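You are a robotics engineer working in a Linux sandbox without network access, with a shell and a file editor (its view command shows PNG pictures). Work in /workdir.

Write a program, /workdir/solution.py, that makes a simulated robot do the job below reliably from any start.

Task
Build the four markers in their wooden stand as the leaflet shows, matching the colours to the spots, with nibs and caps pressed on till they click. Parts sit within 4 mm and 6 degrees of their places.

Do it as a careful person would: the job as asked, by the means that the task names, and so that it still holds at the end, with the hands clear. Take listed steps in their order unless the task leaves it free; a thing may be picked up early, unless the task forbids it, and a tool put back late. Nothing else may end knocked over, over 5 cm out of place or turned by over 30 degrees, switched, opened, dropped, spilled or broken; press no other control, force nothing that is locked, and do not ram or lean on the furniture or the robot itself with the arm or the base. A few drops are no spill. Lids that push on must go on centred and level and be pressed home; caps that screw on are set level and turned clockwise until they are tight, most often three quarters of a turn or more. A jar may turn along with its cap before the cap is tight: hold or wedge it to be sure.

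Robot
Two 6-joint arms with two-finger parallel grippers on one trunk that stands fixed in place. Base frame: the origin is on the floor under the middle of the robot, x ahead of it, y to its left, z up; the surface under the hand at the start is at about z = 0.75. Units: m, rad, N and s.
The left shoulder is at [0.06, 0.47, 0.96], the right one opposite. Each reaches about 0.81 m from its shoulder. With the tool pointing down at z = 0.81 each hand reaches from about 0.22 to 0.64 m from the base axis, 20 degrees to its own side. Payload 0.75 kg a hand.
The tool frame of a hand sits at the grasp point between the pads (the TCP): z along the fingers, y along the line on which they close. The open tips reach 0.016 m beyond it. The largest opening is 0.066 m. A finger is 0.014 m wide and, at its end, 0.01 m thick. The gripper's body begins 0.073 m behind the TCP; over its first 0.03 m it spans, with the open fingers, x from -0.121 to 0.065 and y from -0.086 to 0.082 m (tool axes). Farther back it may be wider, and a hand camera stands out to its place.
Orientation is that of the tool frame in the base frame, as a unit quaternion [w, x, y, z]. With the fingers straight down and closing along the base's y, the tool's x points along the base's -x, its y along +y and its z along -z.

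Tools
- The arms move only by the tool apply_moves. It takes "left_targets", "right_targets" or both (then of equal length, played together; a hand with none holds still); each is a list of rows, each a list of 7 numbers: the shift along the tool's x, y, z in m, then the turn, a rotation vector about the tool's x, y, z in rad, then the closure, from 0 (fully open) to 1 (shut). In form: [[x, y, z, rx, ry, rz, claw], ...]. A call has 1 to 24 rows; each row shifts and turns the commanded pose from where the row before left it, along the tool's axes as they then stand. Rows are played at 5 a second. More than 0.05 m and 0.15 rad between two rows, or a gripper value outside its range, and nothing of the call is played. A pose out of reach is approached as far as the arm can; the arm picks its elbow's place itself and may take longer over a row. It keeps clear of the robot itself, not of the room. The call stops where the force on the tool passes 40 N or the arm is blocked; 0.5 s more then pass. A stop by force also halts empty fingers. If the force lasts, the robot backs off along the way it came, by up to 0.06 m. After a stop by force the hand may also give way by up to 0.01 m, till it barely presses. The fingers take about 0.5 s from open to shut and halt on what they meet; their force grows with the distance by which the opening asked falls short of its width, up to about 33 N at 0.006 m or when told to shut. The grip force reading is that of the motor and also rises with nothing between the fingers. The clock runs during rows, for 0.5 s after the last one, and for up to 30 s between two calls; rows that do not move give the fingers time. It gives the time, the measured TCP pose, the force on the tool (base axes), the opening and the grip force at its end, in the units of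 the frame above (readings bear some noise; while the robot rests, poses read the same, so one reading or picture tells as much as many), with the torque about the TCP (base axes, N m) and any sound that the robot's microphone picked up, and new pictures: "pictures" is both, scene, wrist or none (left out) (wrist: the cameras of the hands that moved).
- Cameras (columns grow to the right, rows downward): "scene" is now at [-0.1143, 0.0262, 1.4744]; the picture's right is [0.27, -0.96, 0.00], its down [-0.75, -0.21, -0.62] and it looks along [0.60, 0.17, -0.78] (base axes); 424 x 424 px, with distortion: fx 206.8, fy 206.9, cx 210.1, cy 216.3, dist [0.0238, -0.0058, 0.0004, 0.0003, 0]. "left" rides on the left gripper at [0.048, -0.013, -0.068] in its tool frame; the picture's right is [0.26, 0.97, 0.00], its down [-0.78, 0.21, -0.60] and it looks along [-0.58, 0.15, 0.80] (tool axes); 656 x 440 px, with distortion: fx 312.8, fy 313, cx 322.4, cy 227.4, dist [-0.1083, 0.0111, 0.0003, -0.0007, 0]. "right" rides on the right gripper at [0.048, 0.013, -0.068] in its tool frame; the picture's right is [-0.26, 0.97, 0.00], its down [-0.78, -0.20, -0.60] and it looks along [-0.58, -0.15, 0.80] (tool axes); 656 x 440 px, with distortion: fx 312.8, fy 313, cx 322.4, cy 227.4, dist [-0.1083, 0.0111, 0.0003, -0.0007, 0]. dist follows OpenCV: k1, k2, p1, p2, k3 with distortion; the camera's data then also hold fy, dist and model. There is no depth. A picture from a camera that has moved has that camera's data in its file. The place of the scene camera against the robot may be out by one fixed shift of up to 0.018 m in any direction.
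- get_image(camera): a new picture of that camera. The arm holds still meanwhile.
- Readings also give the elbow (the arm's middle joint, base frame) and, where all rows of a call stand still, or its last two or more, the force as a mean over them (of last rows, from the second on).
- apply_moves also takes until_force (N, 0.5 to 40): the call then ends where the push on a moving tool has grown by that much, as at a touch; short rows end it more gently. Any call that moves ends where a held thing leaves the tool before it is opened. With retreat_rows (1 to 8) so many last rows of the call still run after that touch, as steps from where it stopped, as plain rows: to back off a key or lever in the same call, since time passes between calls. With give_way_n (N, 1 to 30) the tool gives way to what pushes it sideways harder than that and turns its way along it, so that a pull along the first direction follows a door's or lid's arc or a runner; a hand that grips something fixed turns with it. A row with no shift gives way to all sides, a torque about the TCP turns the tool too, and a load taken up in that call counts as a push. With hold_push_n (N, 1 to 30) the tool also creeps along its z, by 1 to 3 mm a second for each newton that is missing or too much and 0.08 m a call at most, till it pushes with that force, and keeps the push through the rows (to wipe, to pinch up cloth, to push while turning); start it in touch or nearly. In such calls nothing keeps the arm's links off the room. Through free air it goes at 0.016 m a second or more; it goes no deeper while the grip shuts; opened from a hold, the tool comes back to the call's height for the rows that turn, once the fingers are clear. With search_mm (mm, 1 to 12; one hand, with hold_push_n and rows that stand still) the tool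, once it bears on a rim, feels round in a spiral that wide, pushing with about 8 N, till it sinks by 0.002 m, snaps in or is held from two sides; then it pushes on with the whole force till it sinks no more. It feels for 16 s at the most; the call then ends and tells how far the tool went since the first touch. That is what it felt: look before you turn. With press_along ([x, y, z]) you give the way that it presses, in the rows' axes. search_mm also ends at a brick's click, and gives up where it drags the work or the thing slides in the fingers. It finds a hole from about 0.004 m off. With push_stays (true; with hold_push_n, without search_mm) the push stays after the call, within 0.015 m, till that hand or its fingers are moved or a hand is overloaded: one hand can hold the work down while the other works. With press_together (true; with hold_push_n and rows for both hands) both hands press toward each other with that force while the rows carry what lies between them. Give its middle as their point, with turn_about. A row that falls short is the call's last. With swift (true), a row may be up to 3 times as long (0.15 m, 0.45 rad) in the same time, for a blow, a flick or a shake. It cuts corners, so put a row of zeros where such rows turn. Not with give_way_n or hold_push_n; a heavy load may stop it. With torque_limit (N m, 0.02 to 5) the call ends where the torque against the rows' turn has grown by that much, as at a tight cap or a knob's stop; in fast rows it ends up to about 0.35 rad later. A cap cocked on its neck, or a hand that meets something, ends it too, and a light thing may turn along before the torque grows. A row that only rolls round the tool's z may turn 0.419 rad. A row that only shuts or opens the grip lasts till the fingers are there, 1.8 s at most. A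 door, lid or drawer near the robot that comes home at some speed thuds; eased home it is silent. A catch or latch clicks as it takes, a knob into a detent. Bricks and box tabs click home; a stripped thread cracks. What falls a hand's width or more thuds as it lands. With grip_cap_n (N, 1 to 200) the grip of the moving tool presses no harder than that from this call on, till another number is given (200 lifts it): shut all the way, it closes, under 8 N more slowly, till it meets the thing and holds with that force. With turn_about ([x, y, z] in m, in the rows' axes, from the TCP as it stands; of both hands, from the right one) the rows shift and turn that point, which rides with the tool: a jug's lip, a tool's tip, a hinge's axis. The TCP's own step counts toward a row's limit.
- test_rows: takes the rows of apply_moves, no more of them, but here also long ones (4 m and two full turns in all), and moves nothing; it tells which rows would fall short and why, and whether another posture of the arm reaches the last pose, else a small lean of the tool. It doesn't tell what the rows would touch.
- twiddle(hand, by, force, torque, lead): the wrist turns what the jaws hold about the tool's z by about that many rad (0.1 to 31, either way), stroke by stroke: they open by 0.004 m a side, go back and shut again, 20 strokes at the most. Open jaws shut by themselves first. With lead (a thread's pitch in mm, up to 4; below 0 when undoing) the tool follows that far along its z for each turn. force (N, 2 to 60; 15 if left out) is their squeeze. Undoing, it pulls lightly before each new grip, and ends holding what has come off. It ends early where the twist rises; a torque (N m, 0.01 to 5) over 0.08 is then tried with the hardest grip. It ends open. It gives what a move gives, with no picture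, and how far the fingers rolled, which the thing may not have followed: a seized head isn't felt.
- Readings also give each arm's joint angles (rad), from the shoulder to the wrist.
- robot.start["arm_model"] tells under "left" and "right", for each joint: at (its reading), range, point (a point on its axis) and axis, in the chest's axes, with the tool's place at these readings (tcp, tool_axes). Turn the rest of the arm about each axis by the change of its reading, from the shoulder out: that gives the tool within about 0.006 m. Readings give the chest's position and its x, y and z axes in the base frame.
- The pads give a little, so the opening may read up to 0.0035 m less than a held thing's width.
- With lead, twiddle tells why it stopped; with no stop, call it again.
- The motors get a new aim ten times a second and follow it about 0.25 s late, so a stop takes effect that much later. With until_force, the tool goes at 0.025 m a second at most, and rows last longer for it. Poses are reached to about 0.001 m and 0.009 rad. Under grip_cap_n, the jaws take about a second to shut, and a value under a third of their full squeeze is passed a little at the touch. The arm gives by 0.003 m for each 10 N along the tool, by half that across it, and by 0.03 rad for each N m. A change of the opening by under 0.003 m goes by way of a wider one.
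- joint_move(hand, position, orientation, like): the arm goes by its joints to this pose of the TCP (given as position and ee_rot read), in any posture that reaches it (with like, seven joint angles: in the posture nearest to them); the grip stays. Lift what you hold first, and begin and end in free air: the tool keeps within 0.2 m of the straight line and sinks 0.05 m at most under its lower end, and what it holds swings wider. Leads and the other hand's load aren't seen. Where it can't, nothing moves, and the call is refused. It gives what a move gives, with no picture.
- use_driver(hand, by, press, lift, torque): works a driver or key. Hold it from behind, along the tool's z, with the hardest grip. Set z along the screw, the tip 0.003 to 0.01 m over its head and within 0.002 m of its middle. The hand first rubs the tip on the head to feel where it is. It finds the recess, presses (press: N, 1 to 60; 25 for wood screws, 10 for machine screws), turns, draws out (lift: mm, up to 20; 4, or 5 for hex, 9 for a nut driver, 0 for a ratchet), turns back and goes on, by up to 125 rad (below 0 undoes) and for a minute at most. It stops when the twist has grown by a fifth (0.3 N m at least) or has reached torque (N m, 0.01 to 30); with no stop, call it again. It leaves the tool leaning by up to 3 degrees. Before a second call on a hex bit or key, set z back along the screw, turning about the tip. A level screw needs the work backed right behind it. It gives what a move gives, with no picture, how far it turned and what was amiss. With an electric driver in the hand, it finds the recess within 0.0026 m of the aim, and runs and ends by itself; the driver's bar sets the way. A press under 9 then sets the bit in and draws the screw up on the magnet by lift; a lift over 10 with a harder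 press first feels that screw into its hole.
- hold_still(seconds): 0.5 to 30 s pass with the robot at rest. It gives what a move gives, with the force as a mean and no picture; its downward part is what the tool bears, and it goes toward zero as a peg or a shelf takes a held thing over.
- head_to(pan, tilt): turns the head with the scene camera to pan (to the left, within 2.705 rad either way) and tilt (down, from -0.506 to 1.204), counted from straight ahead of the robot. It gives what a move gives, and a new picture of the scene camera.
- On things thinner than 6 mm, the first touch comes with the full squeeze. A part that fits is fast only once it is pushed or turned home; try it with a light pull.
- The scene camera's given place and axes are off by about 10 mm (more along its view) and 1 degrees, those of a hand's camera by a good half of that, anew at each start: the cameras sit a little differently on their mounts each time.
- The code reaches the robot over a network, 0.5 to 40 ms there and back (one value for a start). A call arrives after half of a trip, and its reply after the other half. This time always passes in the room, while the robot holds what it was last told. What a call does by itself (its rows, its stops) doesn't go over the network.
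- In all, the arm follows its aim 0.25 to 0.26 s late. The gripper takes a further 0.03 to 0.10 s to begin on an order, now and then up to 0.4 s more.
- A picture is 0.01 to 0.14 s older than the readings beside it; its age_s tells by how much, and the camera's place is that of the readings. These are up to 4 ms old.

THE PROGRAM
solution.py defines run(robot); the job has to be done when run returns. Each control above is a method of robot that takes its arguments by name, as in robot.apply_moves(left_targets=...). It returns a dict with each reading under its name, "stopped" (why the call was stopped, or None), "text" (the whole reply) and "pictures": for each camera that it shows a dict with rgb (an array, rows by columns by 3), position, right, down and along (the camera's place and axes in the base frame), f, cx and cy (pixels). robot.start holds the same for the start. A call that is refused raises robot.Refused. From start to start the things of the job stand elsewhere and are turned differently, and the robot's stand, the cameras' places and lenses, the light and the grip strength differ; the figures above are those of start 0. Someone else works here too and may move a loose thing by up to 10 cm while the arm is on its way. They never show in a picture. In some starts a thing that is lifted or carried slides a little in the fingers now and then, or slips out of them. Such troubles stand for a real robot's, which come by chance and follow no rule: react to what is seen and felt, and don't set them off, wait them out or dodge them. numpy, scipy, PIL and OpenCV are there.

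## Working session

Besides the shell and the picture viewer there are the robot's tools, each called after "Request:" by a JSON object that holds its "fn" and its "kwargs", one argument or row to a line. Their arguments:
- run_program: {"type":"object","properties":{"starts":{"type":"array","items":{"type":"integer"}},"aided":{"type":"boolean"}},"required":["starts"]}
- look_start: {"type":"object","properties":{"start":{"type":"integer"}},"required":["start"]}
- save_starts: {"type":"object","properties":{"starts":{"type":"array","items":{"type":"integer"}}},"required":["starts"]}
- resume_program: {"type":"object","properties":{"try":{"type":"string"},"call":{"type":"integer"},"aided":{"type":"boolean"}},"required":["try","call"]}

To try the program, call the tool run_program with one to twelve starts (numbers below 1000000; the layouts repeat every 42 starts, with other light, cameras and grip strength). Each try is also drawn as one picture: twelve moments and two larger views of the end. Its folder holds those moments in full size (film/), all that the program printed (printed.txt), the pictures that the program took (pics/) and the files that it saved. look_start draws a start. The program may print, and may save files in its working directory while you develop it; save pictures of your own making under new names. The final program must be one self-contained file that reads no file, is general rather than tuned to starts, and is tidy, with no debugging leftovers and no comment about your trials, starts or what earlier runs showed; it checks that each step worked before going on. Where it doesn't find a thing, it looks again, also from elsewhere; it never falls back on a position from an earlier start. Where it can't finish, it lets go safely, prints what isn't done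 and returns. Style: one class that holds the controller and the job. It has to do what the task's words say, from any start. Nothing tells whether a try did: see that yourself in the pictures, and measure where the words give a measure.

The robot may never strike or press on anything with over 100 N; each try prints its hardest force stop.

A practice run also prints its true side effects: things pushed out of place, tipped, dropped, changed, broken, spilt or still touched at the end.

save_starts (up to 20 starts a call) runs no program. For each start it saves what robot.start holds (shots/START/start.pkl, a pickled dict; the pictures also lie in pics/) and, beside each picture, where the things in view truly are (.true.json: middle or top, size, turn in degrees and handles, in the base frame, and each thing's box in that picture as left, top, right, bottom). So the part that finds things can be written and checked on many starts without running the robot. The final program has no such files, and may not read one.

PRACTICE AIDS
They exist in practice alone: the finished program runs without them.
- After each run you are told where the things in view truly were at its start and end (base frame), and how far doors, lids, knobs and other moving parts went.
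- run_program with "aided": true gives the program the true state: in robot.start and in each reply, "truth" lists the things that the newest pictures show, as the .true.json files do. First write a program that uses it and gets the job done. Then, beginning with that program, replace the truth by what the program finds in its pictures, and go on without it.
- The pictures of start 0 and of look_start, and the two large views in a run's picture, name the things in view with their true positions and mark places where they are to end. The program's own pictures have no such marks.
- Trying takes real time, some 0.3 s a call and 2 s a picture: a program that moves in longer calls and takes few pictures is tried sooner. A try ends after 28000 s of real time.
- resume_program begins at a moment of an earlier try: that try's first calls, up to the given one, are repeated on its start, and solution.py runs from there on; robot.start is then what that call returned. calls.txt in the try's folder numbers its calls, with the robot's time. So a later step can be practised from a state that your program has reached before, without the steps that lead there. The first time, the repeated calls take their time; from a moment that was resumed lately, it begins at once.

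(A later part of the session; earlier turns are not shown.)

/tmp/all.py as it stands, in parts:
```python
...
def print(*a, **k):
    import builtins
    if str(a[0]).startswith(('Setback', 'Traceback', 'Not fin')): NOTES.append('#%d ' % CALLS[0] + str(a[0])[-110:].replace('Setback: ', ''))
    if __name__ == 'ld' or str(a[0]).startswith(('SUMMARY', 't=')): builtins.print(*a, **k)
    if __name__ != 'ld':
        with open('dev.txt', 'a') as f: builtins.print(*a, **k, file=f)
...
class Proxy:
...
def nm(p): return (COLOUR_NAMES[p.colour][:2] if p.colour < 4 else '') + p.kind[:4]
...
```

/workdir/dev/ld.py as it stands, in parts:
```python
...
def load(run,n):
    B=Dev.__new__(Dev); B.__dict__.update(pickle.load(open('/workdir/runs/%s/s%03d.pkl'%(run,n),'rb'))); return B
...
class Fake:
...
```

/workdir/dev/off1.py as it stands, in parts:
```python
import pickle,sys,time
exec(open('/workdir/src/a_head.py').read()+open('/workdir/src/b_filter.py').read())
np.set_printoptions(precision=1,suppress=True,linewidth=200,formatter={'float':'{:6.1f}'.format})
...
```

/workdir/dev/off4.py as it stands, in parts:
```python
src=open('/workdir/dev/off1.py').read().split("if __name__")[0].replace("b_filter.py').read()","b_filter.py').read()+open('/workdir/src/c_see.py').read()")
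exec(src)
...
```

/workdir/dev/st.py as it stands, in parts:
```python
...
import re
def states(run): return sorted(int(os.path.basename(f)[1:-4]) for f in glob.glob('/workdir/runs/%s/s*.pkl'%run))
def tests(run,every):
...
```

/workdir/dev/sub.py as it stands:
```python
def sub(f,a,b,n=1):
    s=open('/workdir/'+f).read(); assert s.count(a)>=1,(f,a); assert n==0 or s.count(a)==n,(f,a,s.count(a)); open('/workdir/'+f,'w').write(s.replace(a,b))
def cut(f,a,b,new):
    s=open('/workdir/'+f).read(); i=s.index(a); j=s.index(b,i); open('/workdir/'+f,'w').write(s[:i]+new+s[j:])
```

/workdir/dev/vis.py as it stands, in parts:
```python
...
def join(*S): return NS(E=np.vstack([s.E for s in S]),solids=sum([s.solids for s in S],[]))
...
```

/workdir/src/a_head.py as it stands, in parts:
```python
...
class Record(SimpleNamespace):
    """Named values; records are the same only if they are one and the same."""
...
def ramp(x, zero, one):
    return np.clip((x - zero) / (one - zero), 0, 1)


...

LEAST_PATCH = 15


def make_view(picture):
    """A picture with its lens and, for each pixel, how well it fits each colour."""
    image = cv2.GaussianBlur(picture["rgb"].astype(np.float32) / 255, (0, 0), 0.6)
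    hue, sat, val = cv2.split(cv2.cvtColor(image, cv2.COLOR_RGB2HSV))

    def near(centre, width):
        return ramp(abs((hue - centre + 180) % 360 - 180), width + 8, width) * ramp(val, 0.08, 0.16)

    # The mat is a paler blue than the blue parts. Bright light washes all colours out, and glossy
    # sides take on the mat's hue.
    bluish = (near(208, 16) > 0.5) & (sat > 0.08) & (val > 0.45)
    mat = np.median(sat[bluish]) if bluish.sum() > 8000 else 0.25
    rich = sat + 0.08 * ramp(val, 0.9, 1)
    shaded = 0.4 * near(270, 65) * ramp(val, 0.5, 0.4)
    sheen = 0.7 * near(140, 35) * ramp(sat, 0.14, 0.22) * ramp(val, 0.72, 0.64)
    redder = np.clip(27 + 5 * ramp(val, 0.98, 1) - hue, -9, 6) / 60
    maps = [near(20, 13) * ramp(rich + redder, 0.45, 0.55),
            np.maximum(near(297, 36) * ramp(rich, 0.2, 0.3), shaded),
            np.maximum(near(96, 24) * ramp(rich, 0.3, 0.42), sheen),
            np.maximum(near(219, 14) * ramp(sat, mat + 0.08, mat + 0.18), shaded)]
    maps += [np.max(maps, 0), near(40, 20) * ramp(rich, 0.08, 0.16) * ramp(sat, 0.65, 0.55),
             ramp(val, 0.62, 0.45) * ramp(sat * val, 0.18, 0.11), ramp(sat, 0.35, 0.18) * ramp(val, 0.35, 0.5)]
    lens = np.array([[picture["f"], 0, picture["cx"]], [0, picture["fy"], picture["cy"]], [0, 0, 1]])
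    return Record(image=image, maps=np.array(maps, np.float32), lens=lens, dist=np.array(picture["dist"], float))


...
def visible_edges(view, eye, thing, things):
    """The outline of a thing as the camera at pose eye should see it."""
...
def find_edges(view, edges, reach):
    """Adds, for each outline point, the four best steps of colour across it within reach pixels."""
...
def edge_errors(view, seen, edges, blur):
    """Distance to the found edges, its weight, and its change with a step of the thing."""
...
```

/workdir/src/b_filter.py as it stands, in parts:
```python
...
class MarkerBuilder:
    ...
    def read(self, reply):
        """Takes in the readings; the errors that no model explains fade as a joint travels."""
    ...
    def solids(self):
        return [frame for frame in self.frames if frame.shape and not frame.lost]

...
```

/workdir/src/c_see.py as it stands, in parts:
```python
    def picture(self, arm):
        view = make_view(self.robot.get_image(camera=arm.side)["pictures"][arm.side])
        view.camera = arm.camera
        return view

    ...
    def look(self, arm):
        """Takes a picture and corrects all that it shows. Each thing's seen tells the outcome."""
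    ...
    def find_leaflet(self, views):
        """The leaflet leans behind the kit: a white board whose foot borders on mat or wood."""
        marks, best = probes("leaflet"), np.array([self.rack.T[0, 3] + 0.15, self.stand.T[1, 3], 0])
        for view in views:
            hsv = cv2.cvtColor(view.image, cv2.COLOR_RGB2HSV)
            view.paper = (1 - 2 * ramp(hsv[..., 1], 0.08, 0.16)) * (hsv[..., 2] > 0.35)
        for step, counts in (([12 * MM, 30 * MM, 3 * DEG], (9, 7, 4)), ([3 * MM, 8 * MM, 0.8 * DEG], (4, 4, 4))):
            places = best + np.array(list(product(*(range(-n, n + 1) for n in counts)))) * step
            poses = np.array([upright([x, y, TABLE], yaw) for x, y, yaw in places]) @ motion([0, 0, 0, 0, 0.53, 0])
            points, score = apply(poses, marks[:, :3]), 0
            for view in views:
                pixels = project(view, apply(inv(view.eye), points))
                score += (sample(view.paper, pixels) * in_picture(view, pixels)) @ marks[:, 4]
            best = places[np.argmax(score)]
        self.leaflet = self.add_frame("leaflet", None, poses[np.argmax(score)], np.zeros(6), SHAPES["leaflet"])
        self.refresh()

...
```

```bash
cd /workdir/dev; python - <<'E'
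from sub import *
cut('src/a_head.py','def make_view(picture):','    def near(centre','''def make_view(picture):
    """A picture with its lens."""
    image = cv2.GaussianBlur(picture["rgb"].astype(np.float32) / 255, (0, 0), 0.6)
    lens = np.array([[picture["f"], 0, picture["cx"]], [0, picture["fy"], picture["cy"]], [0, 0, 1]])
    return Record(image=image, lens=lens, dist=np.array(picture["dist"], float))


def without_cast(image):
    """Takes a hand camera's colour cast out, by the dark grey fingers in the lower half of its picture."""
    lower = cv2.blur(image[len(image) // 2:], (5, 5)).reshape(-1, 3)
    grey = lower[lower.sum(1) <= np.percentile(lower.sum(1), 30)].mean(0)
    gains = FINGER_TINT * grey[1] / grey
    clipped = ramp(image, 0.94, 1)
    return np.minimum(image * np.maximum(gains, clipped + (1 - clipped) * gains), 1).astype(np.float32)


def colour_maps(image):
    """For each colour, how well each pixel of a hand camera's picture fits it."""
    hue, sat, val = cv2.split(cv2.cvtColor(without_cast(image), cv2.COLOR_RGB2HSV))

''')
sub('src/a_head.py','''             ramp(val, 0.62, 0.45) * ramp(sat * val, 0.18, 0.11), ramp(sat, 0.35, 0.18) * ramp(val, 0.35, 0.5)]
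    lens = np.array([[picture["f"], 0, picture["cx"]], [0, picture["fy"], picture["cy"]], [0, 0, 1]])
    return Record(image=image, maps=np.array(maps, np.float32), lens=lens, dist=np.array(picture["dist"], float))
''','''             ramp(val, 0.62, 0.45) * ramp(sat * val, 0.18, 0.11), ramp(sat, 0.35, 0.18) * ramp(val, 0.35, 0.5)]
    return np.array(maps, np.float32)
''')
sub('src/a_head.py','''LEAST_PATCH = 15
''','''FINGER_TINT, LEAST_PATCH = np.array([1.03, 1, 0.96]), 15
''')
sub('src/b_filter.py','''        view.camera = arm.camera
''','''        view.camera, view.maps = arm.camera, colour_maps(view.image)
''')
sub('src/c_see.py','hsv = cv2.cvtColor(view.image, cv2.COLOR_RGB2HSV)','hsv = cv2.cvtColor(without_cast(view.image), cv2.COLOR_RGB2HSV)')
E
cat > ev.py <<'E'
# ev.py run...: passive replay of the pictures before each grip / after each release; shares per kind under several white balances
import ld
from ld import *
import collections
WB=ld.without_cast
VAR={'raw':None,'1.00/1.00':(1,1),'1.03/.96':(1.03,.96),'1.07/.93':(1.07,.93)}
res=collections.defaultdict(list)
for run in sys.argv[1:]:
    S=sorted(int(os.path.basename(f)[1:-4]) for f in glob.glob('/workdir/runs/%s/s*.pkl'%run))[::2]
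    for n0 in S:
        B=load(run,n0); 
        if any(a.held for a in B.arms) or B.stand.lost: continue
        F=Fake(run,n0); B.robot=R=Proxy(F,n0); B.verbose=0; B.saving=False; k=0
        while F.L and k<2:
            n,name,kw,m=F.L[0]
            if name=='refused': F.L.pop(0); continue
            if name!='get_image': B.read(getattr(R,name)()); continue
            arm=B.arms[kw['camera']=='right']; v=B.look(arm); k+=1
            for name,t in VAR.items():
                ld.without_cast=WB if t else (lambda im:im)
                if t: ld.FINGER_TINT=np.array([t[0],1,t[1]])
                v.maps=ld.colour_maps(v.image)
                for th in [B.stand,B.rack]+B.parts:
                    if th.lost or norm(th.T[:3,3]-v.camera.T[:3,3])>.4: continue
                    e=visible_edges(v,v.camera.T,th,[s for s in B.solids() if s is not arm.palm])
                    if e.length.sum()<80: continue
                    find_edges(v,e,4); _,w,_=edge_errors(v,inv(v.camera.T)@th.T,e,.8)
                    res[name,nm(th)].append(np.average(w,weights=e.length))
            ld.without_cast=WB; ld.FINGER_TINT=np.array([1.03,1,.96])
for kind in sorted({k[1] for k in res}):
    print('%-7s n%4d'%(kind,len(res['raw',kind])),' | '.join('%s %.3f p10 %.2f'%(name,np.mean(res[name,kind]),np.percentile(res[name,kind],10)) for name in VAR))
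E
export OMP_NUM_THREADS=1; time (python ev.py 052_start5031 052_start5050 052_start5063 056_start5113 056_start5028 057_start5037 > /tmp/e1.txt 2>&1 & sleep 2; python ev.py 052_start5018 052_start503 052_start1201 056_start5062 056_start5098 057_start5020 > /tmp/e2.txt 2>&1; wait); tail -16 /tmp/e1.txt; tail -16 /tmp/e2.txt
```

```text
  File "/tmp/all.py", line 1806, in look
    view = super().look(arm)
  File "/tmp/all.py", line 822, in look
    part.seen = None if part.lost else self.follow(view, part)
                                       ~~~~~~~~~~~^^^^^^^^^^^^
  File "/tmp/all.py", line 804, in follow
    share = self.match(view, thing, enough)
  File "/tmp/all.py", line 1814, in match
    s = super().match(view, thing, least, guess)
  File "/tmp/all.py", line 747, in match
    find_edges(view, edges, int(2.5 * blur) + 2)
    ~~~~~~~~~~^^^^^^^^^^^^^^^^^^^^^^^^^^^^^^^^^^
  File "/tmp/all.py", line 500, in find_edges
    fit[edges.colours == colour] = sample(view.maps[colour], across[edges.colours == colour])
                                          ^^^^^^^^^
AttributeError: 'Record' object has no attribute 'maps'
  File "/tmp/all.py", line 1806, in look
    view = super().look(arm)
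  File "/tmp/all.py", line 818, in look
    block.seen = None if block.lost else self.follow(view, block)
                                         ~~~~~~~~~~~^^^^^^^^^^^^^
  File "/tmp/all.py", line 804, in follow
    share = self.match(view, thing, enough)
  File "/tmp/all.py", line 1814, in match
    s = super().match(view, thing, least, guess)
  File "/tmp/all.py", line 747, in match
    find_edges(view, edges, int(2.5 * blur) + 2)
    ~~~~~~~~~~^^^^^^^^^^^^^^^^^^^^^^^^^^^^^^^^^^
  File "/tmp/all.py", line 500, in find_edges
    fit[edges.colours == colour] = sample(view.maps[colour], across[edges.colours == colour])
                                          ^^^^^^^^^
AttributeError: 'Record' object has no attribute 'maps'Traceback (most recent call last):
  File "<stdin>", line 32, in <module>
  File "/workdir/dev/sub.py", line 2, in sub
    s=open('/workdir/'+f).read(); assert s.count(a)>=1,(f,a); assert n==0 or s.count(a)==n,(f,a,s.count(a)); open('/workdir/'+f,'w').write(s.replace(a,b))
                                         ^^^^^^^^^^^^^
AssertionError: ('src/b_filter.py', '        view.camera = arm.camera\n')

real	0m3.630s
user	0m3.014s
sys	0m0.406s
```

```bash
cd /workdir/dev; python - <<'E'
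from sub import *
sub('src/c_see.py','''        view.camera = arm.camera
''','''        view.camera, view.maps = arm.camera, colour_maps(view.image)
''')
sub('src/c_see.py','hsv = cv2.cvtColor(view.image, cv2.COLOR_RGB2HSV)','hsv = cv2.cvtColor(without_cast(view.image), cv2.COLOR_RGB2HSV)')
E
cat > /tmp/wb2.py <<'E'
import glob,cv2,numpy as np
for run in ('058_start7023','058_start7020','058_start7049','056_start5113','058_start7027'):
  for side in ('left','right'):
    o=[]
    for f in sorted(glob.glob('/workdir/runs/%s/pics/*%s.png'%(run,side))):
        im=cv2.imread(f)[...,::-1].astype(np.float32)/255
        lower=cv2.blur(im[220:],(5,5)).reshape(-1,3); d=lower[lower.sum(1)<=np.percentile(lower.sum(1),30)]
        g=d.mean(0); m=np.median(d/(d[:,1:2]+1e-6),0)
        o.append([g[0]/g[1],g[2]/g[1],m[0],m[2]])
    o=np.array(o); print(run,side,len(o),'mean: first',o[0,:2].round(2),'range',o[:,:2].min(0).round(2),o[:,:2].max(0).round(2),'median: first',o[0,2:].round(2),o[:,2:].min(0).round(2),o[:,2:].max(0).round(2))
E
python /tmp/wb2.py
export OMP_NUM_THREADS=1; time (python ev.py 052_start5031 052_start5050 052_start5063 056_start5113 056_start5028 057_start5037 > /tmp/e1.txt 2>&1 & sleep 2; python ev.py 052_start5018 052_start503 052_start1201 056_start5062 056_start5098 057_start5020 > /tmp/e2.txt 2>&1; wait); tail -16 /tmp/e1.txt; tail -16 /tmp/e2.txt
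```

```text
058_start7023 left 57 mean: first [1.34 0.79] range [1.3  0.78] [1.34 0.81] median: first [1.34 0.78] [1.3  0.77] [1.35 0.81]
058_start7023 right 13 mean: first [1.05 0.9 ] range [1.04 0.89] [1.05 0.9 ] median: first [1.05 0.9 ] [1.04 0.88] [1.05 0.9 ]
058_start7020 left 100 mean: first [1.07 0.89] range [0.99 0.85] [1.1  0.96] median: first [1.06 0.89] [0.99 0.84] [1.09 0.96]
058_start7020 right 94 mean: first [1.16 0.81] range [1.1  0.73] [1.22 0.83] median: first [1.15 0.81] [1.1  0.74] [1.21 0.83]
058_start7049 left 91 mean: first [0.98 1.  ] range [0.92 0.93] [1.04 1.05] median: first [0.98 1.  ] [0.93 0.93] [1.04 1.05]
058_start7049 right 80 mean: first [1.01 1.02] range [0.99 1.  ] [1.02 1.04] median: first [1.01 1.03] [0.99 1.  ] [1.03 1.05]
056_start5113 left 84 mean: first [1.18 0.87] range [1.1  0.83] [1.23 0.94] median: first [1.18 0.87] [1.11 0.84] [1.23 0.94]
056_start5113 right 77 mean: first [1.1  0.87] range [1.06 0.84] [1.18 0.96] median: first [1.1  0.87] [1.05 0.84] [1.15 0.94]
058_start7027 left 81 mean: first [1.04 0.96] range [0.98 0.92] [1.07 1.04] median: first [1.04 0.96] [0.99 0.93] [1.07 1.02]
058_start7027 right 78 mean: first [1.02 0.95] range [0.99 0.86] [1.09 0.98] median: first [1.02 0.95] [0.99 0.86] [1.09 0.98]
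blbarr  n  28 raw 0.718 p10 0.55 | 1.00/1.00 0.728 p10 0.59 | 1.03/.96 0.724 p10 0.59 | 1.07/.93 0.717 p10 0.59
blcap   n  29 raw 0.798 p10 0.70 | 1.00/1.00 0.795 p10 0.71 | 1.03/.96 0.802 p10 0.72 | 1.07/.93 0.804 p10 0.72
blcart  n  17 raw 0.781 p10 0.73 | 1.00/1.00 0.771 p10 0.69 | 1.03/.96 0.775 p10 0.70 | 1.07/.93 0.779 p10 0.72
grbarr  n  25 raw 0.669 p10 0.54 | 1.00/1.00 0.692 p10 0.58 | 1.03/.96 0.658 p10 0.56 | 1.07/.93 0.601 p10 0.44
grcap   n  38 raw 0.780 p10 0.61 | 1.00/1.00 0.801 p10 0.66 | 1.03/.96 0.804 p10 0.68 | 1.07/.93 0.796 p10 0.69
grcart  n  18 raw 0.799 p10 0.71 | 1.00/1.00 0.839 p10 0.81 | 1.03/.96 0.821 p10 0.78 | 1.07/.93 0.790 p10 0.75
nib     n 114 raw 0.665 p10 0.54 | 1.00/1.00 0.691 p10 0.60 | 1.03/.96 0.691 p10 0.60 | 1.07/.93 0.683 p10 0.58
orbarr  n  33 raw 0.775 p10 0.71 | 1.00/1.00 0.773 p10 0.69 | 1.03/.96 0.774 p10 0.72 | 1.07/.93 0.758 p10 0.70
orcap   n  29 raw 0.831 p10 0.78 | 1.00/1.00 0.846 p10 0.81 | 1.03/.96 0.846 p10 0.81 | 1.07/.93 0.837 p10 0.80
orcart  n  19 raw 0.831 p10 0.75 | 1.00/1.00 0.850 p10 0.81 | 1.03/.96 0.849 p10 0.82 | 1.07/.93 0.842 p10 0.81
pubarr  n  28 raw 0.700 p10 0.52 | 1.00/1.00 0.713 p10 0.55 | 1.03/.96 0.702 p10 0.57 | 1.07/.93 0.691 p10 0.54
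pucap   n  40 raw 0.779 p10 0.70 | 1.00/1.00 0.803 p10 0.72 | 1.03/.96 0.809 p10 0.76 | 1.07/.93 0.806 p10 0.76
pucart  n  12 raw 0.813 p10 0.77 | 1.00/1.00 0.848 p10 0.82 | 1.03/.96 0.839 p10 0.80 | 1.07/.93 0.818 p10 0.78
rack    n  88 raw 0.726 p10 0.54 | 1.00/1.00 0.716 p10 0.54 | 1.03/.96 0.722 p10 0.54 | 1.07/.93 0.725 p10 0.54
stan    n  27 raw 0.798 p10 0.75 | 1.00/1.00 0.808 p10 0.76 | 1.03/.96 0.808 p10 0.76 | 1.07/.93 0.806 p10 0.76
blbarr  n  25 raw 0.754 p10 0.61 | 1.00/1.00 0.758 p10 0.62 | 1.03/.96 0.750 p10 0.61 | 1.07/.93 0.735 p10 0.61
blcap   n  24 raw 0.777 p10 0.63 | 1.00/1.00 0.774 p10 0.62 | 1.03/.96 0.777 p10 0.62 | 1.07/.93 0.780 p10 0.62
blcart  n  19 raw 0.801 p10 0.74 | 1.00/1.00 0.786 p10 0.72 | 1.03/.96 0.796 p10 0.72 | 1.07/.93 0.799 p10 0.73
grbarr  n  16 raw 0.757 p10 0.63 | 1.00/1.00 0.763 p10 0.62 | 1.03/.96 0.761 p10 0.63 | 1.07/.93 0.757 p10 0.62
grcap   n  36 raw 0.815 p10 0.74 | 1.00/1.00 0.820 p10 0.75 | 1.03/.96 0.820 p10 0.75 | 1.07/.93 0.803 p10 0.72
grcart  n  11 raw 0.806 p10 0.76 | 1.00/1.00 0.832 p10 0.80 | 1.03/.96 0.824 p10 0.80 | 1.07/.93 0.804 p10 0.78
nib     n 103 raw 0.749 p10 0.67 | 1.00/1.00 0.746 p10 0.66 | 1.03/.96 0.751 p10 0.67 | 1.07/.93 0.750 p10 0.67
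orbarr  n  21 raw 0.783 p10 0.70 | 1.00/1.00 0.785 p10 0.71 | 1.03/.96 0.781 p10 0.70 | 1.07/.93 0.759 p10 0.68
orcap   n  29 raw 0.818 p10 0.75 | 1.00/1.00 0.821 p10 0.74 | 1.03/.96 0.822 p10 0.75 | 1.07/.93 0.815 p10 0.76
orcart  n  13 raw 0.822 p10 0.75 | 1.00/1.00 0.827 p10 0.75 | 1.03/.96 0.826 p10 0.75 | 1.07/.93 0.817 p10 0.74
pubarr  n  23 raw 0.773 p10 0.67 | 1.00/1.00 0.784 p10 0.70 | 1.03/.96 0.776 p10 0.68 | 1.07/.93 0.762 p10 0.66
pucap   n  30 raw 0.815 p10 0.75 | 1.00/1.00 0.830 p10 0.77 | 1.03/.96 0.828 p10 0.76 | 1.07/.93 0.814 p10 0.70
pucart  n  17 raw 0.828 p10 0.77 | 1.00/1.00 0.845 p10 0.81 | 1.03/.96 0.843 p10 0.80 | 1.07/.93 0.833 p10 0.78
rack    n  69 raw 0.727 p10 0.59 | 1.00/1.00 0.721 p10 0.58 | 1.03/.96 0.725 p10 0.58 | 1.07/.93 0.727 p10 0.58
stan    n  19 raw 0.833 p10 0.78 | 1.00/1.00 0.833 p10 0.78 | 1.03/.96 0.833 p10 0.78 | 1.07/.93 0.833 p10 0.78
real	3m6.118s
user	5m10.229s
sys	0m4.009s
```

```bash
cd /workdir; ls dev src; wc -l src/*; grep -n "without_cast\|colour_maps\|FINGER_TINT" -r src dev/*.py | grep -v solution_
```

```text
dev:
G.pkl
alldry.sh
arm2.py
base.py
body.py
cams.pkl
chk.py
cl.py
cp.py
cs.py
dry.py
ev.py
ex.py
fing.py
fm.py
fm2.py
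fm3.py
fs.py
geo.py
hs.py
j1.py
jump.py
ld.py
leaf.py
leaf2.py
lint.py
mk.sh
mkdrop.sh
mv.py
off1.py
off2.py
off3.py
off4.py
off5.py
pf.py
pfall.sh
ph.py
plan1.py
q1.py
q2.py
q3.py
q4.py
q5.py
q6.py
q7.py
q8.py
q9.py
rp.py
rs.py
rs2.py
show.py
solution_041.py
solution_058.py
st.py
sub.py
t1.py
t2.py
t3.py
t4.py
tail.py
tm.py
vis.py
wd.py
x0.py
x1.py
x2.py
x3.py
x4.py
x5.py
x6.py
x7.py
x8.py
x9.py

src:
a_head.py
b_filter.py
c_see.py
d_move.py
e_job.py
  523 src/a_head.py
  249 src/b_filter.py
  214 src/c_see.py
  368 src/d_move.py
  393 src/e_job.py
 1747 total
src/a_head.py:360:FINGER_TINT, LEAST_PATCH = np.array([1.03, 1, 0.96]), 15
src/a_head.py:370:def without_cast(image):
src/a_head.py:374:    gains = FINGER_TINT * grey[1] / grey
src/a_head.py:379:def colour_maps(image):
src/a_head.py:381:    hue, sat, val = cv2.split(cv2.cvtColor(without_cast(image), cv2.COLOR_RGB2HSV))
src/c_see.py:3:        view.camera, view.maps = arm.camera, colour_maps(view.image)
src/c_see.py:196:            hsv = cv2.cvtColor(without_cast(view.image), cv2.COLOR_RGB2HSV)
dev/ev.py:5:WB=ld.without_cast
dev/ev.py:20:                ld.without_cast=WB if t else (lambda im:im)
dev/ev.py:21:                if t: ld.FINGER_TINT=np.array([t[0],1,t[1]])
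dev/ev.py:22:                v.maps=ld.colour_maps(v.image)
dev/ev.py:29:            ld.without_cast=WB; ld.FINGER_TINT=np.array([1.03,1,.96])
```

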